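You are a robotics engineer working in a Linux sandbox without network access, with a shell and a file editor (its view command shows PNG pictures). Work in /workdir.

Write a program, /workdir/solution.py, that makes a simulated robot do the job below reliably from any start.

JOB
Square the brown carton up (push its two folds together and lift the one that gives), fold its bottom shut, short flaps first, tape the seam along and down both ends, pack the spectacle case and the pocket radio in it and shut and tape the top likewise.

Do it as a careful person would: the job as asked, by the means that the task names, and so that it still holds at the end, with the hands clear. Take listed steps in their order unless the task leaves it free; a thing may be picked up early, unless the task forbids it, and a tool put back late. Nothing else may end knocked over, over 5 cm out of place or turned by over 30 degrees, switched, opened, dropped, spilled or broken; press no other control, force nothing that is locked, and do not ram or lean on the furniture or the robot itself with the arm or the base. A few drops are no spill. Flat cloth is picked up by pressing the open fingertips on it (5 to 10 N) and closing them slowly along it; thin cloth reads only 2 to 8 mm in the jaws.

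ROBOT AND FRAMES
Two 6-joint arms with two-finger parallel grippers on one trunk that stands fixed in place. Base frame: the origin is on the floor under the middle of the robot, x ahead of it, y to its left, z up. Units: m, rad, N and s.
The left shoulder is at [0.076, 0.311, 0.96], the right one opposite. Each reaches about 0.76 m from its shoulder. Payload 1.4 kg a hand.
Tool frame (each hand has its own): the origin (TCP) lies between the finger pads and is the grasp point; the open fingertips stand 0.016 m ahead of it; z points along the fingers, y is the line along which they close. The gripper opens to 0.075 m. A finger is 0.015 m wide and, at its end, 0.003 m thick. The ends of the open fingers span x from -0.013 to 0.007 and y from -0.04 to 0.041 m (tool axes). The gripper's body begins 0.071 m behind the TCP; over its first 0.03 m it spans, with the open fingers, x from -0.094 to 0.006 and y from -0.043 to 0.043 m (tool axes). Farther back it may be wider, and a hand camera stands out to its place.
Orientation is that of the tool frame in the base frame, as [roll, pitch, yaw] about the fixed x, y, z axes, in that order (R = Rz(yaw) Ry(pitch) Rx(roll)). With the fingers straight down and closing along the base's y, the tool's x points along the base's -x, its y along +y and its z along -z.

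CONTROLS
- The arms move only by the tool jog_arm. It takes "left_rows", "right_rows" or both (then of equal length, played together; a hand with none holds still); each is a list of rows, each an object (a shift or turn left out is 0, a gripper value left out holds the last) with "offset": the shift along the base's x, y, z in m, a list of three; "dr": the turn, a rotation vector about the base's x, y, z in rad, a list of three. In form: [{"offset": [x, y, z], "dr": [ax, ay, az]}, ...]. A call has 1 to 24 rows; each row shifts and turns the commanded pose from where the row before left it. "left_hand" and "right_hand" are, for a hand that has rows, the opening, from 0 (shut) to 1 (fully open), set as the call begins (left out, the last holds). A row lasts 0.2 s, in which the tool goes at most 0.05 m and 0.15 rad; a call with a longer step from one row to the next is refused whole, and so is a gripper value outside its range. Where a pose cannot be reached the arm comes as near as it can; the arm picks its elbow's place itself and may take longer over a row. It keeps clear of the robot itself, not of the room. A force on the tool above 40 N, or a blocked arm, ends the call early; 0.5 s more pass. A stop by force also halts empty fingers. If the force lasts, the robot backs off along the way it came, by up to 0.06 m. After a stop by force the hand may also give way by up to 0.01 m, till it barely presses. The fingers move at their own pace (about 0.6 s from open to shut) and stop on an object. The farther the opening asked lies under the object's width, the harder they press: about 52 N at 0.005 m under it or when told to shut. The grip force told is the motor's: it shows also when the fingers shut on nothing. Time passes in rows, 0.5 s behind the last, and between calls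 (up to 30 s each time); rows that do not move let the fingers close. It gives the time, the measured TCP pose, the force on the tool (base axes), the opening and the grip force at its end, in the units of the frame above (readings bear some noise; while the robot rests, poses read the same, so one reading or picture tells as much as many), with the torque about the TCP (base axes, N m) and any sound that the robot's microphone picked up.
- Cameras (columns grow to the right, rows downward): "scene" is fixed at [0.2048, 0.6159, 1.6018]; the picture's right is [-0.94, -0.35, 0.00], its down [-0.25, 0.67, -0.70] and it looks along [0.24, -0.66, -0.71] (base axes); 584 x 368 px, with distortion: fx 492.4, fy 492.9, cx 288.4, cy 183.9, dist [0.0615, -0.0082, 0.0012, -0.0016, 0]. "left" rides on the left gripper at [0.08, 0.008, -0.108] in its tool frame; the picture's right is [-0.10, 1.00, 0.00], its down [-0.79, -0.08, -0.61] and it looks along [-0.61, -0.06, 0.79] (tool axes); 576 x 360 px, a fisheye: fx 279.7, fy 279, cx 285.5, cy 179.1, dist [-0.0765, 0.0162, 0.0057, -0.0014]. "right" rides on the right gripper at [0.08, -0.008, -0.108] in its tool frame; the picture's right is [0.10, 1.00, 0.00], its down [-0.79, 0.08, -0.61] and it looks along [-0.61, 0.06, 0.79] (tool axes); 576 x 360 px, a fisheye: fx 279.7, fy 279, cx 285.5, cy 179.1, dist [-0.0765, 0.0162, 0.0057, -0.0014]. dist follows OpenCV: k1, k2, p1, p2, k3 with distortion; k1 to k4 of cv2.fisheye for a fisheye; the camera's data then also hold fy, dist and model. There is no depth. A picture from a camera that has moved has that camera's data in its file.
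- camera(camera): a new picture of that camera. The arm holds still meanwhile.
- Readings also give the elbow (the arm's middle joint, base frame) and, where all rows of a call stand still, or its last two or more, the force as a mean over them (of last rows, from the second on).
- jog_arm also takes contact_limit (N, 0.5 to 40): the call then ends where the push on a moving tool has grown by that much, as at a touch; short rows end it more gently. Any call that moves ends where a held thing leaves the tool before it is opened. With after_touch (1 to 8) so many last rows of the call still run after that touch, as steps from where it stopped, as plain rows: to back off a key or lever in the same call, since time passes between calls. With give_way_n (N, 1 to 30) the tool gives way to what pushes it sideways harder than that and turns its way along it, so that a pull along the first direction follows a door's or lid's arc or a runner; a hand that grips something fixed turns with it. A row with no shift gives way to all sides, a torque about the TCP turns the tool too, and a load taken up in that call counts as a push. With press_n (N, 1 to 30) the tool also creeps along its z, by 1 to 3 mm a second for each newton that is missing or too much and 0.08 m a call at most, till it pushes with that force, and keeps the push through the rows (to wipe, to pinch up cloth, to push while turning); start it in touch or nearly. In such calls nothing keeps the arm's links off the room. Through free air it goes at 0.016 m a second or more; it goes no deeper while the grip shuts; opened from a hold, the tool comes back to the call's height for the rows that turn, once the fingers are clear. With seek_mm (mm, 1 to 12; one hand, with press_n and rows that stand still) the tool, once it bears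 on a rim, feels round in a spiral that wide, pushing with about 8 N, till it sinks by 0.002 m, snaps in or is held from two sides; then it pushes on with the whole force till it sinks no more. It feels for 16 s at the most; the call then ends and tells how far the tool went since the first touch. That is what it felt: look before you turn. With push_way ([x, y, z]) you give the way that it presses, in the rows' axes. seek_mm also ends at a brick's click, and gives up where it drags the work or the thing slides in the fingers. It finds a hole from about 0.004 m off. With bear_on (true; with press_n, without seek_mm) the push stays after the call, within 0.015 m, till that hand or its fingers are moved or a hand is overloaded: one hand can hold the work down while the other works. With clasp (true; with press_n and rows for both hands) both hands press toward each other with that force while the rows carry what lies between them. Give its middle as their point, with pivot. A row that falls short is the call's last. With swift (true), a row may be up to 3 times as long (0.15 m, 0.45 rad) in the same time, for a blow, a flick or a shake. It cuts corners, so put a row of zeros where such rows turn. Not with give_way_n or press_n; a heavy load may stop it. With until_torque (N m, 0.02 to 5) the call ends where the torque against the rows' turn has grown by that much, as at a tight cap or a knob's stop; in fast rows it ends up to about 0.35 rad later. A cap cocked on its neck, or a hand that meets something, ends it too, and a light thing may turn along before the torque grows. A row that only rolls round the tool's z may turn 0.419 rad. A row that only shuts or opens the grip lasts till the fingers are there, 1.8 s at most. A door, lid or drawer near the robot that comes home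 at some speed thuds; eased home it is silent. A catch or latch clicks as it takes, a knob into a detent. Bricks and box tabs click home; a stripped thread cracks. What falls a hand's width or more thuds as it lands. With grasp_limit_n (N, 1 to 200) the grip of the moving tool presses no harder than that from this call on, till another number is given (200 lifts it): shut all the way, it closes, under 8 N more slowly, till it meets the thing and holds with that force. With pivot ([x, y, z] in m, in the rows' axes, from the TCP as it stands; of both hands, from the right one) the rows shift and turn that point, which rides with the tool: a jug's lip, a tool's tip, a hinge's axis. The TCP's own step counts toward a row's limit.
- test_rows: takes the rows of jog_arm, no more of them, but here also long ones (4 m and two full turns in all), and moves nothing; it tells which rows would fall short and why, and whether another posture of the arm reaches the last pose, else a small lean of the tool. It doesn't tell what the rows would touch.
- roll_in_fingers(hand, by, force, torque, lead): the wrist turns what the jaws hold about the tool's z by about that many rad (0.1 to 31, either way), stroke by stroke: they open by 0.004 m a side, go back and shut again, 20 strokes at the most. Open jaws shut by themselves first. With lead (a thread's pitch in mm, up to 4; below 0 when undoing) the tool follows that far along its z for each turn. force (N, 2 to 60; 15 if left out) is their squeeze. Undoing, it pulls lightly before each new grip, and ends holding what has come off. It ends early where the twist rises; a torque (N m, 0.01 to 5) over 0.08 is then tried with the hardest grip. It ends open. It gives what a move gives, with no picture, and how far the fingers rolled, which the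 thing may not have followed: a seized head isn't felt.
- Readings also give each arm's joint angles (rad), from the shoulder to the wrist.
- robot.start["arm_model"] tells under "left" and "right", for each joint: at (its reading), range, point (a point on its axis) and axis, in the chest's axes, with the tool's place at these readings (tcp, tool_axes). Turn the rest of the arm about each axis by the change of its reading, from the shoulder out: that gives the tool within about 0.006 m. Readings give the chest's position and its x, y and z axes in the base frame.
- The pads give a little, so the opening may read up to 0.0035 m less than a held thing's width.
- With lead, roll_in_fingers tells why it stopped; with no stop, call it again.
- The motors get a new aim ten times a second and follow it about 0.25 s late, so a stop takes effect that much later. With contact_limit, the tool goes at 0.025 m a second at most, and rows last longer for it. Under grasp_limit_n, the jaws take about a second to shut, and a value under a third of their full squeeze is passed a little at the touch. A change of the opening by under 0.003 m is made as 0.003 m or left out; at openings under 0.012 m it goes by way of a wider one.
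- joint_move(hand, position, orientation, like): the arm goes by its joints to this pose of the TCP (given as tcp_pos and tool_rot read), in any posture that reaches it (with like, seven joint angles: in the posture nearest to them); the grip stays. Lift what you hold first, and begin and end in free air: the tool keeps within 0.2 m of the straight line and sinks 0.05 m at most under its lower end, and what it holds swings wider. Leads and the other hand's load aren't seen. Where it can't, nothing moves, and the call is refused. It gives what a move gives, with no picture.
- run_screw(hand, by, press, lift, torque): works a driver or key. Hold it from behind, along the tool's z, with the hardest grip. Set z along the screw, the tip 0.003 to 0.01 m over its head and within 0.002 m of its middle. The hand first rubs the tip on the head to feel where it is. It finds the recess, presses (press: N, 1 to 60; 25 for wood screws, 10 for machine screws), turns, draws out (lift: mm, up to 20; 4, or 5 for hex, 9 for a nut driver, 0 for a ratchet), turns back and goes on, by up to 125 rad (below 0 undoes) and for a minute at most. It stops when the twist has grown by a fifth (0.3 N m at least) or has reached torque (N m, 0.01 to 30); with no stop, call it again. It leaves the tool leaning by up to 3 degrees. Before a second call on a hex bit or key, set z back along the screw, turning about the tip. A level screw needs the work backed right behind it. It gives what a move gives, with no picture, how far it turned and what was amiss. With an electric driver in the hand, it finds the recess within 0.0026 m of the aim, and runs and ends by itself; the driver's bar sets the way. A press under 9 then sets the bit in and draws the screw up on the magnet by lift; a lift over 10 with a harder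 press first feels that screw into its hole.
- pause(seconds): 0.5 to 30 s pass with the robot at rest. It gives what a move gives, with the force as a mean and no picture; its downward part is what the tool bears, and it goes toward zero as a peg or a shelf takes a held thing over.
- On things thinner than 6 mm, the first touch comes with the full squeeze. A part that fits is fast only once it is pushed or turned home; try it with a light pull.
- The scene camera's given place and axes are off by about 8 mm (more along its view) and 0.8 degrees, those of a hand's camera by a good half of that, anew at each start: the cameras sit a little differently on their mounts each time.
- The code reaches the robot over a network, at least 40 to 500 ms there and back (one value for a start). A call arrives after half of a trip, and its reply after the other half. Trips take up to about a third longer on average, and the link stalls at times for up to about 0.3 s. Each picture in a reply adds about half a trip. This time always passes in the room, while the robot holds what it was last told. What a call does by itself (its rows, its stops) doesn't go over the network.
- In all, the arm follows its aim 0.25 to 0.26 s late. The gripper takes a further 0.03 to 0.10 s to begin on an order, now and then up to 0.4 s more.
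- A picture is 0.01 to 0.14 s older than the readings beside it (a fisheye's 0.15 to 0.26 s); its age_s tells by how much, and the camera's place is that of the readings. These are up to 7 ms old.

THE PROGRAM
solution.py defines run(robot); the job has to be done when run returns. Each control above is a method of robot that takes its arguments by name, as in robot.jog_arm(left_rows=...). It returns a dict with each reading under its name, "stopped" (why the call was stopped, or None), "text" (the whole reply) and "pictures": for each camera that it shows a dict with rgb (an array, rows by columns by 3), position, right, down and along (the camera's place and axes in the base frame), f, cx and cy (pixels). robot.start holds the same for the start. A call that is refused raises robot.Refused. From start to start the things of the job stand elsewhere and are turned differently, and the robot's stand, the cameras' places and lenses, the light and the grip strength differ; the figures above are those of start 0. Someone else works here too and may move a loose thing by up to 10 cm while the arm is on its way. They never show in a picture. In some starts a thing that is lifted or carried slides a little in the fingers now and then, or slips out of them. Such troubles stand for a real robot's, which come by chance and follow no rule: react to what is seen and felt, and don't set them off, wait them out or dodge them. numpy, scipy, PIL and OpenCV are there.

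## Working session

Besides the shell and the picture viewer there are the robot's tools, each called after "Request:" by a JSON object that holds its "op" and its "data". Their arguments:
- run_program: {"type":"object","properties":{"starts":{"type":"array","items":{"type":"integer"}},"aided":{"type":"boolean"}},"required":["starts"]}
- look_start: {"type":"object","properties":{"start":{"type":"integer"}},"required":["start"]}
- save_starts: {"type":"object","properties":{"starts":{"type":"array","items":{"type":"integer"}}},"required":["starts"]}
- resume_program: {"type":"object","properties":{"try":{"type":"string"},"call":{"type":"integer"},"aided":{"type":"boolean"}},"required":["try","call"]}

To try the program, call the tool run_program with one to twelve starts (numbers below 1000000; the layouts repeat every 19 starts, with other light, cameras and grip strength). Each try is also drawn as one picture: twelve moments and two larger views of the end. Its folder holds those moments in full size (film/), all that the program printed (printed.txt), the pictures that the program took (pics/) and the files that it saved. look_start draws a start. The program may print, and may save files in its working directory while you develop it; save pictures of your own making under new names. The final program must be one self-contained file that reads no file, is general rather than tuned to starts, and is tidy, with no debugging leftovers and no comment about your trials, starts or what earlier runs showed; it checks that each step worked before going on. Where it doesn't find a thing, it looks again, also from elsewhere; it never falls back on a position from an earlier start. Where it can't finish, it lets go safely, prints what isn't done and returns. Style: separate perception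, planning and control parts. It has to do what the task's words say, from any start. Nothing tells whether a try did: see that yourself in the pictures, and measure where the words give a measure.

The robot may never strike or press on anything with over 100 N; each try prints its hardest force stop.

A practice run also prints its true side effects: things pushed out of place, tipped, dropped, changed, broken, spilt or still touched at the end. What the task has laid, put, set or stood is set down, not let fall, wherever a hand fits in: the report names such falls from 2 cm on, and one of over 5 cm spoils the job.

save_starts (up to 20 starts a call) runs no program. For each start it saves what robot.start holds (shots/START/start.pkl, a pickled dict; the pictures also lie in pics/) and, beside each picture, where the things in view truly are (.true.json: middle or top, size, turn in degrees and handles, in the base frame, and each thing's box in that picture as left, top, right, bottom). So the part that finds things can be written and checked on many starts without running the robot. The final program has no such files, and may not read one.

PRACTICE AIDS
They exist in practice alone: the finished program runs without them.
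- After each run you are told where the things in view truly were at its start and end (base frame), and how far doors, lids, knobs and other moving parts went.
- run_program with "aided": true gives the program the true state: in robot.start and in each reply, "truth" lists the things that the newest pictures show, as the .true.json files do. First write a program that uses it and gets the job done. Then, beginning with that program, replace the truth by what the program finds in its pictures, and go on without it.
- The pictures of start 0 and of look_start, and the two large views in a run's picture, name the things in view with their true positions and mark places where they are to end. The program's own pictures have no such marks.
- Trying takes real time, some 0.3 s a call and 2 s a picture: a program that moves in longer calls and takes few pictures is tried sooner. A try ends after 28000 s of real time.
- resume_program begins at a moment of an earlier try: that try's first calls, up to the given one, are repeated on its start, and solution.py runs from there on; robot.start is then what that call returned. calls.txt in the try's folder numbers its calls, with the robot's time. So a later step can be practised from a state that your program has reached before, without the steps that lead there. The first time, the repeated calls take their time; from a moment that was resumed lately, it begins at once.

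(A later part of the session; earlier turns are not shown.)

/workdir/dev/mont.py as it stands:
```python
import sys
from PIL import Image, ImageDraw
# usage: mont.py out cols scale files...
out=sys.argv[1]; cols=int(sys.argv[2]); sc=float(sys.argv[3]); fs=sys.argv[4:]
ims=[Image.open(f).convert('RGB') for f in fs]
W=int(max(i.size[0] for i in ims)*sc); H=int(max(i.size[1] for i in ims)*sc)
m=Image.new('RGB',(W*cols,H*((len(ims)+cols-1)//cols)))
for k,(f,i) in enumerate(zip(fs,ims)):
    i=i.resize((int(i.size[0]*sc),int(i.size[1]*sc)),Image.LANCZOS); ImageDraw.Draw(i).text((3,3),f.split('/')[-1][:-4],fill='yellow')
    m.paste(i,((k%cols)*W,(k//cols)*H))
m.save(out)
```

```bash
cd /workdir/dev; cat lib5.py lib6.py; for f in e11 e15 e16 e25 e26 e27; do echo "### $f"; cat $f.py; done
```

```text
BETA = 10
def regrasp(b):
    tell(b, 'turned', ('scene', 'right')); H, G = gun_truth(b); R3 = G @ tool(0, BETA, 180)
    b.move(right=(H + 0.08 * UP, R3)); b.go(right=(H, R3), step=0.02); b.grip(right_hand=0)
    b.go(right=(H + 0.12 * UP, R3), step=0.02); del b.truth['red tape gun']
class Tape:
    def __init__(s, b, top, psi):
        s.b, s.top, s.G, s.psi = b, np.array(top), rz(rad(psi)), psi; s.u = s.G[:, 0]; s.S = Servo(b); s.S.load['right'] = (5, in_tool([0.01, 0, 0])); s.shift = np.zeros(3)
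    def aim(s, u, z, al, Fu=0, Fz=0):
        return Aim(s.top + u * s.u + z * UP + s.shift, gunframe(s.u, al) @ tool(0, BETA, 180), Fu * s.u + Fz * UP, in_tool(ROLLER))
    def step(s, pts, feel=None, left=None, step=0.01, tag=''):
        kw = {'left': left} if left else {}
        e = s.S.send(step=step, right=[s.aim(*p) for p in pts], **kw)['right']; d = NONE
        if feel is not None: d = feel * (e @ feel); s.shift = s.shift + feel * np.clip(e @ feel, -0.008, 0.008)
        s.S.learn('right', d); r = (s.S.point('right', in_tool(ROLLER)) - s.top) @ s.G
        print('  g', tag, 'al', pts[-1][2], 'at', (1000 * r).round(0), 'e', (1000 * e @ s.G).round(0), 'F', ((s.b.last['right_force'] + 5 * UP) @ s.G).round(0), 'L', (1000 * (s.S.point('left') - s.top) @ s.G).round(0), (s.b.last['left_force'] @ s.G).round(0))
def dump(b, S, **more):
    print('STATE', json.dumps({'cmd': {h: np.r_[b.cmd[h][0], logr(b.cmd[h][1])].round(4).tolist() for h in HANDS}, 'bias': {h: S.bias[h].round(3).tolist() for h in HANDS}, **{k: np.round(v, 4).tolist() for k, v in more.items()}}))
def undump(b, S, d):
    for h in HANDS: b.cmd[h] = np.array(d['cmd'][h][:3]), rotv(d['cmd'][h][3:]); S.bias[h] = np.array(d['bias'][h])
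def sweep_spheres(T, pts):
    Q = np.array([ARM['right'].ik(*T.aim(*p).pose())[0] for p in pts]); X, r = spheres('right', Q, np.vstack([hand_spheres(0.022), held()]))
    return X.reshape(-1, 3), np.tile(r, len(Q))
def sink(h, q, at, F):
    """command offset of the TCP that gives the force F"""
    A = ARM[h]; p, R, P, Ax = A.chain(q); return np.linalg.norm(A.chain(q + np.cross(Ax, p + R @ at - P) @ F / A.KP)[0] - p)
def steady(T, pts, boxes, gap=0.0):
    Y, ro = sweep_spheres(T, pts); SP = hand_spheres(gap); depth = np.r_[0.016 - SP[:, 2], np.ones(5)]
    def make(X): 
        P = T.top + np.clip(X[:, :1], -0.085, 0.07) * T.u + np.clip(X[:, 1:2], 0, 0.06) * T.G[:, 1] + 0.002 * UP
        return P, Rot.from_euler('ZYZ', X[:, 2:] * [1, -1, 1]).as_matrix() @ np.diag([-1., 1, -1])
    def parts(X):
        P, R = make(X); m, Z, rr = body('left', P - R @ TIPPT, R, gap)
        D = (np.sqrt(np.maximum((Z * Z).sum(-1)[..., None] - 2 * Z @ Y.T + (Y * Y).sum(-1), 0)) - ro).min(-1) - rr
        d = np.min([box_dist(Z, x) for x in boxes], 0) - rr
        return m, D.min(-1), (d / np.minimum(0.02, 0.25 * depth)).min(-1), (P - T.top) @ T.G, -R[:, 2, 2]
    def score(X):
        m, D, c, p, down = parts(X); return np.minimum(np.minimum(np.minimum(m / 0.3, D / 0.04), c), 1) - 4 * p[:, 1] - 1.5 * abs(p[:, 0]) + 0.3 * down
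    best = max((cem(score, [-0.04, 0.03, rad(T.psi + y), 0.8, r], [0.04, 0.03, 0.4, 0.2, 0.6], n=80, rounds=10) for y, r in ((-30, 0), (-50, 1), (-50, -1))), key=lambda o: o[0])
    P, R = make(best[1][None]); m, D, c, p, down = parts(best[1][None])
    print('steady margin %.2f clear %.3f %.1f' % (m[0], D[0], c[0]), p[0].round(3), np.degrees(best[1][2:]).round(0), 'sink %.3f' % sink('left', ARM['left'].ik(*Aim(P[0], R[0]).pose())[0], TIPPT, -10 * UP))
    return P[0], R[0]
SG = {'left': -1, 'right': 1}
class Clasp:
    def __init__(s, b, at, obst, F=3, start=None):
        """at(t) -> (point on the axle's middle, psi)"""
        s.b, s.at, s.F, s.S, s.half = b, at, F, Servo(b), 0.116; T = np.linspace(0, 1, 4); s.R = {}
        for h in HANDS: s.R[h] = choose2(h, [at(t)[0] + SG[h] * 0.118 * head(at(t)[1]) for t in T], [obst(t) for t in T], cost=0.05)
        for h in HANDS: travel(b, h, s.aim(h, 0, 0.15).pose(), start, gap=0)
        for half in (0.135, 0.122): s.S.to(**{h: [s.aim(h, 0, half)] * 2 for h in HANDS})
        s.t = 0; s.go(0); s.go(0)
    def aim(s, h, t, half, F=0, up=0):
        c, psi = s.at(t); return Aim(c + SG[h] * half * head(psi), s.R[h](t), -SG[h] * F * head(psi) + up * UP)
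    def go(s, t1, up=0, n=3):
        e = s.S.send(**{h: [s.aim(h, t, s.half, s.F, up) for t in np.linspace(s.t, t1, n + 1)[1:]] for h in HANDS}); G = rz(rad(s.at(t1)[1])); u = G[:, 0]
        d = (e['right'] - e['left']) @ u / 2; s.half += d; s.t = t1
        for h in HANDS: s.S.learn(h, SG[h] * d * u)
        VERB and print('  t %.2f half %.4f' % (t1, s.half), *[(1000 * e[h] @ G).round(0) for h in HANDS])
    def release(s): s.S.send(**{h: [s.aim(h, s.t, s.half + d) for d in (0, 0.015, 0.035)] for h in HANDS})
def pitch(b, tag=''):
    S = {}
    for c in ('scene', 'left', 'right'):
        r = b.r.camera(camera=c); b.note(r); S.update({t['name']: t for t in r.get('truth', [])})
        if 'brown carton inside top' in S and 'brown carton' in S: break
    W = {n.split()[2]: np.array(t['centre']) for n, t in S.items() if n.endswith('wall')}
    if 'brown carton' in S: W['front'] = np.array(S['brown carton']['centre'])
    print('  pitch', tag, S.get('brown carton', {}).get('tilt'), {k: v.round(3).tolist() for k, v in W.items()}, S.get('brown carton inside top', {}).get('centre'))
### e11
def flat(b):
    c = b.truth['brown carton']; C = np.array(c['centre']); C[2] = TABLE; u = head(c['yaw']); return C - 0.11 * u, c['yaw']
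def drag(b, A1, y1):
    A0, y0 = flat(b)
    RL, RR = tool(-35, 25), tool(0, 25)
    def at(t, z, F):
        A = A0 + (A1 - A0) * t; u = head(y0 + (y1 - y0) * t)
        return L(tipped(A + 0.06 * u + z * UP, RL), -F * UP), Rr(tipped(A + 0.30 * u + z * UP, RR), -F * UP)
    b.move(*at(0, 0.06, 0), left_hand=0, right_hand=0); b.go(*at(0, 0.01, 6), step=0.015)
    P = [at(t, 0.01, 6) for t in np.linspace(0, 1, 10)]; b.path([p[0] for p in P], [p[1] for p in P])
    b.go(*at(1, 0.06, 0), step=0.02); tell(b, 'off')

def angle(b):
    r = b.r.camera(camera='scene'); b.note(r)
    a = [180 - t['now'] if 'back' in t['name'] else t['now'] for t in r['truth'] if t['name'].endswith('wall')]
    return a[0] if a else -1

TIP = np.array([[x, y, 0.016] for x in (-0.013, 0.007) for y in (-0.003, 0.003)])
def corner(P, inward, f, xt, yt, off):
    """pose with the tip's lowest corner at P's height and its leading corner over P"""
    hd = np.cos(rad(off)) * f + np.sin(rad(off)) * inward; side = np.cos(rad(off)) * inward - np.sin(rad(off)) * f
    z = -UP * np.cos(rad(xt)) + hd * np.sin(rad(xt)); x = -hd * np.cos(rad(xt)) - UP * np.sin(rad(xt))
    R = frame(z * np.cos(rad(yt)) + side * np.sin(rad(yt)), x=x); T = TIP @ R.T; lead = T[np.argmax(T @ inward + 0.3 * T[:, 2])]
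    return P - np.array([lead[0], lead[1], T[:, 2].min()]), R

def sweep(b, at, AA, **kw):
    P = [at(a) for a in AA]; return b.path([p[0] for p in P], [p[1] for p in P], **kw)
def square(b, slide=0.12):
    A, yaw = flat(b); u = head(yaw); f = np.cross(UP, u); B = A + 0.22 * u
    def fold(a): return B + 0.15 * (np.cos(rad(a)) * u + np.sin(rad(a)) * UP)
    def Lp(d, z, a=0): return corner(A - d * u + z * UP, u, f, 5, np.interp(a, [20, 90], [33, 42]), 10)
    def Rp(d, z, a=0):
        t = np.clip((a - 15) / 30, 0, 1)
        return corner(fold(a) + d * u + (z - 0.005 * min(1, a / 10)) * UP, -u, f, 28 + 4 * t, 15 + 27 * t, 30 * (1 - t))
    b.move(Lp(0.018, 0.03), Rp(0.018, 0.03), left_hand=0, right_hand=0)
    b.go(L(Lp(0.018, 0), -3 * UP), Rr(Rp(0.018, 0), -3 * UP), step=0.012)
    b.go(L(Lp(0.0, 0), 6 * u - 3 * UP), Rr(Rp(0.0, 0), -6 * u - 3 * UP), step=0.008)
    def at(a):
        F = np.interp(a, [0, 12, 25, 45], [20, 20, 11, 6])
        return L(Lp(0, 0, a), F * u - 3 * UP), Rr(Rp(0, 0.002, a), F * unit(A + 0.08 * u - fold(a)))
    b.go(*at(2), step=0.01); sweep(b, at, np.linspace(2, 14, 8)); sweep(b, at, np.linspace(16, 45, 14)); tell(b, '45')
    sweep(b, lambda a: (L(Lp(0, 0, 30), 2 * u - 3 * UP), Rp(0.004 + 0.02 * (45 - a) / 30, 0.002, a)), np.linspace(42, 14, 8))
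    def ramp(a, out=0, up=0):
        t = rad(np.interp(a, [12, 95, 125], [28, 0, -5])); R = frame(-UP * np.cos(t) - u * np.sin(t) + 0.3 * f, x=u)
        return fold(a) + (out + 0.002) * u + (0.0066 + up) * UP - R @ np.array([-0.031, 0, -0.001]), R
    b.go(right=Rp(0.035, 0.03, 14), step=0.02)
    b.move(right=ramp(12, 0.025, 0.01)); b.go(right=ramp(12, 0.02), step=0.01)
    def at2(a, z=0, more=0):
        F = np.interp(a, [12, 45, 90, 110, 125], [8, 4, 3, 1, 0]); V = np.interp(a, [12, 30, 70, 90, 125], [0, 1, 3, 4, 5])
        return L(Lp(np.interp(a, [100, 135], [0, 0.085]), z, a), (F + 1 + more) * u - 3 * (z == 0) * UP), Rr(ramp(a), -F * u - V * UP)
    b.go(*at2(12), step=0.01); sweep(b, at2, np.linspace(14, 88, 20)); tell(b, '88')
    P = []
    for t in range(12):
        A = A + slide * u / 12; B = A + 0.22 * u; P.append(at2(90, 0.01, 2))
    b.path([p[0] for p in P], [p[1] for p in P]); tell(b, 'slid')
    A = A + u * np.dot(b.pose('left')[0] - Lp(0, 0.01, 90)[0], u); B = A + 0.22 * u; print('A', A, flat(b))
    sweep(b, lambda a: at2(a, 0.01), np.linspace(92, 140, 16)); tell(b, 'top'); b.go(left=Lp(0.13, 0.16, 90)); b.note(b.r.pause(seconds=4))
    b.path(right=[Rr(ramp(a), -1 * UP) for a in np.linspace(135, 110, 6)] + [ramp(a, (110 - a) * 0.0007, (110 - a) * 0.0007) for a in np.linspace(106, 70, 8)]); tell(b, 'rest')
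def clasp(c, psi, phi, d, F, gam=58):
    u = head(psi); f = np.cross(UP, u); e = np.cos(rad(phi)) * f - np.sin(rad(phi)) * UP; g = rad(gam)
    RL = frame(np.sin(g) * u + np.cos(g) * e, x=np.sin(g) * e - np.cos(g) * u)
    RR = frame(-0.65 * u + 0.6 * f - 0.55 * UP, x=-f - UP)
    return L(tipped(c - (0.117 + d) * u, RL), F * u), Rr(tipped(c + (0.115 + d) * u, RR), -F * u)
def turn(b, c0, psi0, c1, psi1, F=6):
    pl, pr = clasp(c0, psi0, 40, 0.03, 0)
    b.move(pl, (pr[0] + 0.08 * UP + 0.03 * head(psi0), pr[1]), left_hand=0.8, right_hand=0); b.go(pl, pr, step=0.02)
    b.go(*clasp(c0, psi0, 40, 0, F), step=0.008); tell(b, 'clasped')
    def at(t):
        c = c0 + (c1 - c0) * np.clip(t * 2, 0, 1); c[2] = np.interp(t, [0, 0.3, 0.85, 1], [c0[2], TABLE + 0.165, TABLE + 0.165, c1[2] + 0.02])
        return clasp(c, np.interp(t, [0.05, 0.4], [psi0, psi1]), np.interp(t, [0.25, 0.85], [40, 130]), 0, F)
    sweep(b, at, np.linspace(0, 1, 41)); tell(b, 'turned'); b.show()
    b.go(*clasp(c1 - 0.005 * UP, psi1, 130, 0, F), step=0.008); b.go(*clasp(c1, psi1, 130, 0.03, 0), step=0.008); tell(b, 'set')
def run(robot):
    b = Bot(robot)
    A, y = flat(b); M = A + 0.185 * head(y); M[0] = 0.43; M[1] += 0.015
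    drag(b, M - 0.185 * head(-90), -90)
    square(b)
    A, y = flat(b); c = A + 0.11 * head(y) + 0.078 * UP
    turn(b, c, y, np.array([0.45, -0.14, TABLE + 0.122]), -62)
### e15
def track(b, at, AA, per=3, gain=0.8, bias=None, say=None, **kw):
    """at(a) -> {hand: (pose, force)}; integral action in joint space between calls"""
    bias = bias or {h: np.zeros(6) for h in HANDS}
    for a0, a1 in zip(AA, AA[1:]):
        P = {}
        for a in np.linspace(a0, a1, per + 1)[1:]:
            for h, (pose, F) in at(a).items():
                P.setdefault(h, []).append(ARM[h].chain(ARM[h].ik(*ARM[h].loaded(pose, F))[0] + bias[h])[:2])
        ok = b.path(**P, step=0.02, **kw); o = []
        for h, (pose, F) in at(a1).items():
            m = b.pose(h); e = ARM[h].ik(*pose)[0] - ARM[h].ik(*m)[0]
            bias[h] = np.clip(bias[h] + gain * e, -np.array([4, 4, 4, 10, 10, 10]) / 100, np.array([4, 4, 4, 10, 10, 10]) / 100)
            o += [h[0], (1000 * (m[0] + 0.016 * m[1][:, 2] - pose[0] - 0.016 * pose[1][:, 2])).round(0), b.last[h + '_force']]
        print('  a=%.0f' % a1, *o)
        if say and a1 in say: tell(b, '%.0f' % a1)
        if not ok: return None
    return bias
def fold_pair(b, c, G, kl, kr, top, ang0):
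    AA = np.linspace(0, top, 5); R = {}
    def rr(a): return np.interp(a, [0, 60, 135], [0.06, 0.06, 0.052])
    for h, k in (('left', kl), ('right', kr)):
        out = np.array(OUT[k], float); wall = (c - G @ out * (0.5 - 0.012), G, np.array([0.5, 0.5, 0.5]))
        R[h] = choose2(h, [flap_point(c, G, k, a, rr(a), lift=0.004)[0] for a in AA], [carton_boxes(c, G, {**ang0, kl: a, kr: a}) + things(b) + [wall] for a in AA])
    for h, k in (('left', kl), ('right', kr)):
        travel(b, h, tipat(flap_point(c, G, k, 0, rr(0), lift=0.03)[0], R[h](0)), carton_boxes(c, G, ang0) + things(b), gap=0)
    def at(a):
        o = {}
        for h, k in (('left', kl), ('right', kr)):
            P, n = flap_point(c, G, k, max(a, 0), rr(a), lift=0.003 + 0.001 * max(0, -a))
            o[h] = tipat(P, R[h](a / top)), -np.interp(a, [-5, 5, 30], [0, 1.5, 3]) * n
        return o
    bias = track(b, at, [-27, -20, -8, 0, 8, 16, 25, 35, 45, 55, 65, 75, 85, 95, 105, 115, 125, top], say=(0, 25, 45, 65, 85, 105, 125, top))
    b.note(b.r.pause(seconds=5)); tell(b, 'held', ('scene', 'left', 'right'))
    b.path(**{h: [(at(a)[h][0][0] + 0.012 * UP, R[h](a / top)) for a in np.linspace(top, 60, 10)] for h in HANDS}); tell(b, 'released')
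    b.note(b.r.pause(seconds=5)); tell(b, '5s', ('scene', 'left', 'right'))
def run(robot):
    b = Bot(robot); tell(b)
    c, G = np.array([0.4215, -0.101, 0.856]), rz(rad(-61))
    fold_pair(b, c, G, 'L', 'R', 135, {})
### e16
def fold_long(b, c, G, top=92, off=0.018):
    AA = np.linspace(0, top, 4); R = {}; ang0 = {'L': 90, 'R': 86}; job = (('left', 'F', -off), ('right', 'N', off))
    def rr(a): return 0.06
    for h, k, side in job:
        wall = (c - G[:, 0] * np.sign(side) * (0.5 - 0.005), G, np.array([0.5, 0.5, 0.5]))
        R[h] = choose2(h, [flap_point(c, G, k, a, rr(a), side, lift=0.004)[0] for a in AA], [carton_boxes(c, G, {**ang0, 'N': a, 'F': a}) + things(b) + [wall] for a in AA])
    b.go(*[(b.cmd[h][0] + 0.04 * UP, b.cmd[h][1]) for h in HANDS])
    for h, k, side in job:
        travel(b, h, tipat(flap_point(c, G, k, 0, rr(0), side, lift=0.03)[0], R[h](0)), carton_boxes(c, G, ang0) + things(b), gap=0)
    def at(a):
        o = {}
        for h, k, side in job:
            P, n = flap_point(c, G, k, max(a, 0), rr(a), side, lift=0.003 + 0.001 * max(0, -a))
            o[h] = tipat(P, R[h](a / top)), -np.interp(a, [-5, 5, 30], [0, 2, 4.5]) * n
        return o
    bias = track(b, at, [-27, -20, -8, 0, 8, 16, 25, 35, 45, 55, 65, 75, 85, top], say=(0, 16, 25, 35, 45, 65, 85, top))
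    b.note(b.r.pause(seconds=8)); tell(b, 'held', ('scene', 'left', 'right'))
    b.path(**{h: [(at(a)[h][0][0] + 0.012 * UP, R[h](a / top)) for a in np.linspace(top, 30, 10)] for h in HANDS}); tell(b, 'released')
    b.note(b.r.pause(seconds=5)); tell(b, '5s', ('scene', 'left', 'right'))
def run(robot):
    b = Bot(robot); tell(b)
    c, G = np.array([0.421, -0.099, 0.856]), rz(rad(-61))
    fold_long(b, c, G)
### e25
VERB = True
def run(robot):
    b = Bot(robot); regrasp(b)
    c = np.array([0.447, -0.137, 0.856]); T = Tape(b, c + 0.049 * UP, -48); s = T.u; top = T.top; box_ = [hull(c, T.G)]; S = T.S
    RL = tool(-48, 38); H = top - 0.025 * s
    travel(b, 'left', Aim(H + 0.07 * UP, RL).pose(), box_ + things(b), gap=0.05)
    for z, F in ((0.045, 1), (0.025, 5), (0.007, 8)): S.send(step=0.01, left=[Aim(H + z * UP, RL, -F * UP)] * 2)
    H = H + 0.003 * UP; S.send(left=[Aim(H, RL, -11 * UP + 1.5 * s)])
    travel(b, 'right', T.aim(0.175, -0.01, 80).pose(), box_ + things(b), held=held())
    for u, z in ((0.17, -0.02), (0.155, -0.045), (0.145, -0.045), (0.135, -0.045)): T.step([(u, z, 80)] * 2, step=0.02)
    for F in (2, 3.5, 4.5): T.step([(0.1253, -0.045, 80, -F)] * 2, feel=s, step=0.007)
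    for z in (-0.035, -0.022, -0.01): T.step([(0.1253, z, 80, -4.5, 1)] * 2, feel=s)
    T.step([(0.1253, -0.005, 80, -2, 1), (0.1253, 0.004, 78, -1, 1), (0.119, 0.012, 76, -1, 0), (0.105, 0.012, 74, -1, -2), (0.1, 0.012, 74, -1, -4)], feel=UP, tag='corner')
    for u in (0.085, 0.07): T.step([(u, 0.012, 72, -1, -6)] * 2, feel=UP)
    END = [(-0.07, 0.012, 35), (-0.11, 0.012, 30), (-0.126, -0.01, 28), (-0.126, -0.045, 28), (-0.126, -0.045, 55)]
    shut = [(top - 0.085 * UP, T.G, np.array([0.1133, 0.0783, 0.085]))]; P2, R2 = steady(T, END, shut)
    S.send(left=[Aim(H, RL, -4 * UP), Aim(H + 0.02 * UP, RL), Aim(H + 0.03 * UP - 0.04 * s, RL)])
    travel(b, 'left', Aim(P2 + 0.06 * T.G[:, 1] + 0.02 * UP, R2).pose(), shut + things(b), gap=0)
    for u, al in ((0.05, 62), (0.03, 52), (0.005, 45), (-0.02, 40), (-0.045, 37), (-0.07, 35)): T.step([(u, 0.012, al, -1, -7)] * 2, feel=UP)
    S.to(left=[Aim(P2 + 0.02 * UP, R2)] * 2); e = S.send(step=0.01, left=[Aim(P2, R2, -F * UP) for F in (2, 10)])['left']; print('hold2', (1000 * e @ T.G).round(0), b.last['left_force'])
    where(b, 'hold2', ('scene', 'left')); dump(b, S, shift=T.shift, P2=P2, R2=logr(R2))
    for u, al in ((-0.09, 33), (-0.105, 31)): T.step([(u, 0.012, al, -1, -5)] * 2, feel=UP)
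    T.step([(-0.11, 0.012, 30, -1, -2), (-0.12, 0.011, 30, -1, -1), (-0.128, 0.002, 29, 0, -1), (-0.127, -0.008, 28, 1, -1)], tag='corner')
    for z, F in ((-0.01, 3), (-0.02, 4.5), (-0.033, 4.5), (-0.046, 4.5)): T.step([(-0.1253, z, 28, F, -1)] * 2, feel=s)
    where(b, 'down', ('scene', 'left')); dump(b, S, shift=T.shift)
    for al in (36, 44, 52, 60): T.step([(-0.1253, -0.046, al, 3.5, -1)] * 2, feel=s)
    where(b, 'tilted', ('scene', 'left'))
### e26
VERB = True
def run(robot):
    b = Bot(robot); c = np.array([0.458, -0.136, 0.856]); T = Tape(b, [0.447, -0.137, 0.905], -48); s = T.u; S = T.S
    undump(b, S, {"cmd": {"left": [0.4313, -0.0037, 0.8676, 1.2606, 2.4925, -1.0073], "right": [0.2735, 0.0625, 0.9866, -1.2536, 1.1174, -0.5443]}, "bias": {"left": [-0.002, 0.007, -0.017, 0.014, 0.002, 0.0], "right": [0.003, 0.02, 0.009, -0.01, -0.004, 0.007]}}); T.shift = np.array([0.0079, -0.0088, -0.0031])
    for al in (36, 44, 52, 56): T.step([(-0.1253, -0.046, al, 3.5, -1)] * 2, feel=s)
    T.step([(-0.1253, -0.046, 56, 0, 0), (-0.15, -0.04, 56), (-0.16, 0.0, 56), (-0.16, 0.05, 56)]); where(b, 'off', ('scene', 'left'))
    P2, R2 = np.array([0.4392, -0.0387, 0.907]), rotv([1.246, 2.3118, -1.132]); S.send(left=[Aim(P2, R2), Aim(P2 + 0.03 * UP, R2)])
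    shut = [(c - 0.036 * UP, rz(rad(-42)), np.array([0.1133, 0.0783, 0.085]))]
    H, R3 = np.array([0.488, -0.51, 0.756]), rz(rad(70)) @ tool(0, BETA, 180)
    travel(b, 'right', (H + 0.12 * UP, R3), shut + things(b)[:2], held=held()); b.go(right=(H + 0.02 * UP, R3), step=0.015); b.show('', ['right']); b.go(right=(H + 0.005 * UP, R3), step=0.01); b.grip(right_hand=0.8); b.go(right=(H + 0.1 * UP, R3), step=0.02)
    travel(b, 'left', b.look('left', np.array([0.29, 0.03, 0.98]), c), shut + things(b)); 
    travel(b, 'right', b.look('right', np.array([0.53, -0.40, 0.92]), c), shut + things(b)); where(b, 'look', ('scene', 'left', 'right'))
### e27
VERB = True
def run(robot):
    b = Bot(robot); tell(b, '', ('scene', 'right')); c = np.array([0.458, -0.136, 0.856]); G = rz(rad(-42))
    b.go(left=(b.cmd['left'][0] + [-0.01, 0.02, 0.03], b.cmd['left'][1]), right=(b.cmd['right'][0] + [0, -0.03, 0.02], b.cmd['right'][1]))
    shut = [(c - 0.036 * UP, G, np.array([0.1133, 0.0783, 0.085]))]
    p0 = c - 0.035 * G[:, 1] - 0.03 * UP
    def at(t): return p0 + np.array([0.03, 0, 0]) * t + 0.085 * UP * t, -42 - 18 * t
    def obst(t): p, psi = at(t); return [(p, rz(rad(psi)), np.array([0.1133, 0.13, 0.13]))] + things(b)
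    C = Clasp(b, at, obst, 3, shut + things(b)); pitch(b)
    for t in (0.2, 0.4, 0.6, 0.8, 1): C.go(t, 0.35); pitch(b)
```

```bash
cd /workdir/dev; cat sim.py simr.py lay.py; python lay.py 2>&1 | head -60; ls ../shots/0 ../shots/0/pics; cat ../shots/0/pics/000_scene.true.json | head -c 3500; echo; cat ../shots/0/pics/000_scene.json
```

```text
# dry run with a fake robot that follows its commands: prints margins only
import sys,glob
exec(open('/workdir/solution.py').read())
class Fake:
    def __init__(s,n):
        s.start=pickle.load(open(f'/workdir/shots/{n}/start.pkl','rb')); T={}
        for f in glob.glob(f'/workdir/shots/{n}/pics/*.true.json'):
            for t in json.load(open(f))['things']: T[t['name']]=t
        s.start['truth']=list(T.values()); s.start['stopped']=None; s.now=dict(s.start)
    def jog_arm(s,**kw):
        s.now=dict(s.now)
        for h in ('left','right'):
            p=np.array(s.now[h+'_tcp_pos']); R=Rot.from_euler('xyz',s.now[h+'_tool_rot'])
            for r in kw.get(h+'_rows',[]): p=p+r.get('offset',[0,0,0]); R=Rot.from_rotvec(r.get('dr',[0,0,0]))*R
            s.now[h+'_tcp_pos']=p; s.now[h+'_tool_rot']=R.as_euler('xyz')
        return s.now
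    def __getattr__(s,k): return lambda **kw: s.now
try: Fake.text = ""
except: pass
run(Fake(int(sys.argv[1])))
# dry run from a given state:  simr.py x y yaw
import sys
src=open('sim.py').read().replace("run(Fake(int(sys.argv[1])))","")
exec(src); F=Fake(11)
for t in F.start['truth']:
    if t['name']=='brown carton': t['centre']=[float(sys.argv[1]),float(sys.argv[2]),0.737]; t['yaw']=float(sys.argv[3])
run(F)
exec(open('lib0.py').read())
import glob
ims=[]
for s in range(19):
    T={}
    for f in glob.glob(f'/workdir/shots/{s}/pics/*.true.json'):
        for t in json.load(open(f))['things']: T[t['name']]=t
    d=pickle.load(open(f'/workdir/shots/{s}/start.pkl','rb'))
    im=topview(d['pictures']['scene'],0.735,0.1,1.0,-0.85,0.5,res=0.0036).copy()
    def px(p): return (int((0.5-p[1])/0.0036),int((1.0-p[0])/0.0036))
    def rect(c,yaw,a,b,col):
        R=rz(np.radians(yaw))[:2,:2]; cv2.polylines(im,[np.array([px(np.array(c[:2])+R@[i*a/2,j*b/2]) for i,j in((1,1),(1,-1),(-1,-1),(-1,1))])],True,col,1)
    o=f'{s}: '
    for n in ('lost property tray','red tape gun','carton leaflet','brown carton'):
        if n in T:
            t=T[n]; rect(t['centre'],t['yaw'],*t['size'][:2],(255,255,0)); o+=f"{n.split()[-1]} {t['centre'][:2]} {t['yaw']} | "
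    print(o)
    for y in(.3,-.3): cv2.circle(im,px((0.12,y)),4,(255,0,0),-1)
    cv2.putText(im,str(s),(3,15),0,0.5,(255,255,0)); ims.append(im)
ims.append(ims[0]*0)
cv2.imwrite('/workdir/pics/a.png',np.vstack([np.hstack(ims[i:i+4]) for i in range(0,20,4)])[...,::-1])
0: tray [0.496, 0.218] -2.0 | gun [0.497, -0.593] -3.0 | carton [0.52, -0.091] -121.0 | 
1: carton [0.514, -0.186] -93.0 | 
2: carton [0.555, -0.169] -109.0 | 
3: tray [0.381, 0.013] -175.0 | leaflet [0.714, -0.231] -84.0 | carton [0.481, -0.267] -79.0 | 
4: carton [0.548, -0.174] -100.0 | 
5: gun [0.549, -0.502] 0.0 | carton [0.502, 0.021] -77.0 | 
6: tray [0.485, 0.15] 97.0 | carton [0.465, -0.201] -82.0 | 
7: carton [0.471, -0.179] -89.0 | 
8: gun [0.519, -0.489] -15.0 | carton [0.479, 0.015] -93.0 | 
9: tray [0.477, 0.249] 127.0 | carton [0.42, -0.101] -86.0 | 
10: tray [0.439, 0.158] 116.0 | gun [0.469, -0.496] 22.0 | 
11: gun [0.56, -0.484] 4.0 | carton [0.494, -0.051] -87.0 | 
12: tray [0.483, 0.093] 115.0 | carton [0.532, -0.202] -92.0 | 
13: tray [0.446, 0.136] -156.0 | gun [0.47, -0.61] 10.0 | carton [0.472, -0.227] -106.0 | 
14: tray [0.485, 0.161] -91.0 | carton [0.472, -0.085] -77.0 | 
15: carton [0.526, -0.253] -84.0 | 
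16: gun [0.503, -0.55] 22.0 | carton [0.479, -0.096] -99.0 | 
17: gun [0.511, -0.548] 6.0 | carton [0.473, -0.094] -69.0 | 
18: tray [0.464, 0.205] -71.0 | carton [0.462, -0.156] -77.0 | 
../shots/0:
pics
start.pkl

../shots/0/pics:
000_left.json
000_left.png
000_left.true.json
000_right.json
000_right.png
000_right.true.json
000_scene.json
000_scene.png
000_scene.true.json
{"time_s": 0.0, "things": [{"name": "brown carton", "centre": [0.52, -0.091, 0.737], "size": [0.22, 0.091, 0.004], "yaw": -121.0, "tilt": 0, "foot_top_z": [0.735, 0.738], "box": [217, 206, 296, 241]}, {"name": "spectacle case", "centre": [0.456, 0.22, 0.757], "size": [0.052, 0.15, 0.036], "yaw": 0.0, "tilt": 0, "foot_top_z": [0.739, 0.775], "box": [209, 286, 263, 359]}, {"name": "brown carton inside", "top": [0.486, -0.071, 0.813], "size": [0.208, 0.138], "yaw": -121.0}, {"name": "pocket radio", "centre": [0.538, 0.217, 0.77], "size": [0.1, 0.03, 0.062], "yaw": 86.0, "tilt": 0, "foot_top_z": [0.739, 0.801], "box": [175, 275, 219, 338]}, {"name": "brown carton right wall", "centre": [0.425, -0.25, 0.739], "moves": "turns", "axis": [-0.86, 0.51, 0.0], "pivot": [0.464, -0.185, 0.738], "now": 2.0, "shut_open": [90.0, 0.0]}, {"name": "brown carton right bottom flap", "centre": [0.357, -0.209, 0.739], "handles": [[0.343, -0.173, 0.739]], "moves": "turns", "axis": [0.51, 0.86, -0.03], "pivot": [0.389, -0.228, 0.739], "now": -0.0, "shut_open": [90.0, 0.0]}, {"name": "red tape gun", "centre": [0.497, -0.593, 0.764], "size": [0.307, 0.125, 0.058], "yaw": -3.0, "tilt": 0, "foot_top_z": [0.735, 0.793], "handles": [[0.402, -0.606, 0.764]], "box": [296, 53, 392, 99]}, {"name": "brown carton back wall", "centre": [0.443, -0.22, 0.746], "moves": "turns", "axis": [-0.86, 0.51, 0.0], "pivot": [0.387, -0.314, 0.744], "now":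 178.0, "shut_open": [90.0, 0.0], "box": [269, 145, 362, 206]}, {"name": "brown carton back bottom flap", "centre": [0.371, -0.177, 0.746], "handles": [[0.327, -0.192, 0.746]], "moves": "turns", "axis": [-0.51, -0.86, 0.0], "pivot": [0.404, -0.196, 0.746], "now": 0.0, "shut_open": [90.0, 0.0], "box": [296, 165, 383, 225]}, {"name": "brown carton back top flap", "centre": [0.515, -0.263, 0.746], "handles": [[0.541, -0.278, 0.746]], "moves": "turns", "axis": [0.51, 0.86, 0.0], "pivot": [0.482, -0.243, 0.746], "now": 0.0, "shut_open": [90.0, 0.0], "box": [252, 132, 335, 182]}, {"name": "lost property tray", "centre": [0.496, 0.218, 0.742], "size": [0.16, 0.22, 0.014], "yaw": -2.0, "tilt": 0, "foot_top_z": [0.735, 0.749], "box": [151, 262, 279, 373]}]}
{"position": [0.2048, 0.6159, 1.6018], "right": [-0.9375, -0.348, 0.0], "down": [-0.2484, 0.6692, -0.7003], "along": [0.2437, -0.6565, -0.7138], "f": 492.4, "cx": 288.4, "cy": 183.9, "fy": 492.9, "dist": [0.0615, -0.0082, 0.0012, -0.0016, 0], "model": "radial", "age_s": 0.021}
```

View /workdir/start0/pics/000_scene.png

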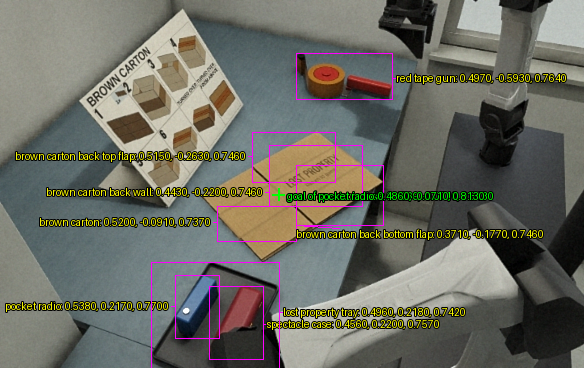

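```bash
cd /workdir; python dev/mont.py pics/a.png 3 1.0 shots/3/pics/000_scene.png shots/3/pics/000_left.png shots/3/pics/000_right.png shots/15/pics/000_scene.png shots/15/pics/000_left.png shots/15/pics/000_right.png; python - <<'E'
import pickle
d=pickle.load(open('/workdir/shots/3/start.pkl','rb'))
for k,v in d.items():
    if k!='pictures': print(k, str(v)[:300])
print({k:(v if k!='rgb' else v.shape) for k,v in d['pictures']['left'].items()})
E
ls runs/048_start11 runs/048_start11/pics | head -40; cat runs/048_start11/calls.txt | tail -5
```

```text
stopped None
text time: 0.0
left_tcp_pos: [0.3083, 0.3763, 0.958]
left_tool_rot: [3.131, -0.004, -3.14]
left_force: [-0.6, -1.0, -0.8]
left_ft_torque: [0.01, 0.0, -0.01]
left_finger_gap: 0.075
left_grasp_force: 0.1
left_joint angles: [-0.25, 0.119, 0.0, 1.787, 1.236, 1.581, -0.246]
left_elbow: [0.1101, 0.3129, 1.2218
time 0.0
left_tcp_pos [0.3083, 0.3763, 0.958]
left_tool_rot [3.131, -0.004, -3.14]
left_force [-0.6, -1.0, -0.8]
left_ft_torque [0.01, 0.0, -0.01]
left_finger_gap 0.075
left_grasp_force 0.1
left_joint angles [-0.25, 0.119, 0.0, 1.787, 1.236, 1.581, -0.246]
left_elbow [0.1101, 0.3129, 1.2218]
right_tcp_pos [0.3092, -0.284, 0.9954]
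right_tool_rot [3.138, 0.0, 3.14]
right_force [-0.9, -1.4, -0.5]
right_ft_torque [0.05, -0.02, 0.0]
right_finger_gap 0.075
right_grasp_force 0.2
right_joint angles [0.052, 0.082, 0.0, 1.679, 1.381, 1.567, 0.054]
right_elbow [0.1019, -0.298, 1.2231]
chest position [-0.0, -0.0, 0.9602]
chest axes [[1.0, 0.0, 0.0], [0.0, 1.0, 0.0], [0.0, 0.0, 1.0]]
arm_model {'left': {'at': [-0.24906, 0.11903, 0.0, 1.78757, 1.23622, 1.58197, -0.24696], 'range': [[-2.58309, 3.01942], [-1.53589, 2.05949], [0.0, 0.0], [0.03491, 3.05433], [-1.53589, 1.53589], [0.03491, 3.10669], [-2.05949, 2.05949]], 'point': [[0.06, 0.3, -0.0409], [0.0794, 0.3049, 0.0], [0.0794, 0.3049, 0.
{'position': array([0.2291, 0.3839, 1.0659]), 'right': array([0.0945, 0.9955, 0.0106]), 'down': array([ 0.7891, -0.0814,  0.6088]), 'along': array([ 0.6068, -0.0491, -0.7933]), 'f': 279.7, 'cx': 285.5, 'cy': 179.1, 'fy': 279.0, 'dist': array([-0.0765,  0.0162,  0.0057, -0.0014]), 'model': 'fisheye', 'age_s': 0.244, 'rgb': (360, 576, 3)}
runs/048_start11:
calls.txt
film
film.png
pics
printed.txt
solution.py

runs/048_start11/pics:
278_left.json
278_left.png
284_scene.json
284_scene.png
285_left.json
285_left.png
297_scene.json
297_scene.png
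298_left.json
298_left.png
299_right.json
299_right.png
247 451.7 s jog_arm
248 453.1 s jog_arm
249 453.3 s camera
250 453.7 s camera
251 454.1 s camera
```

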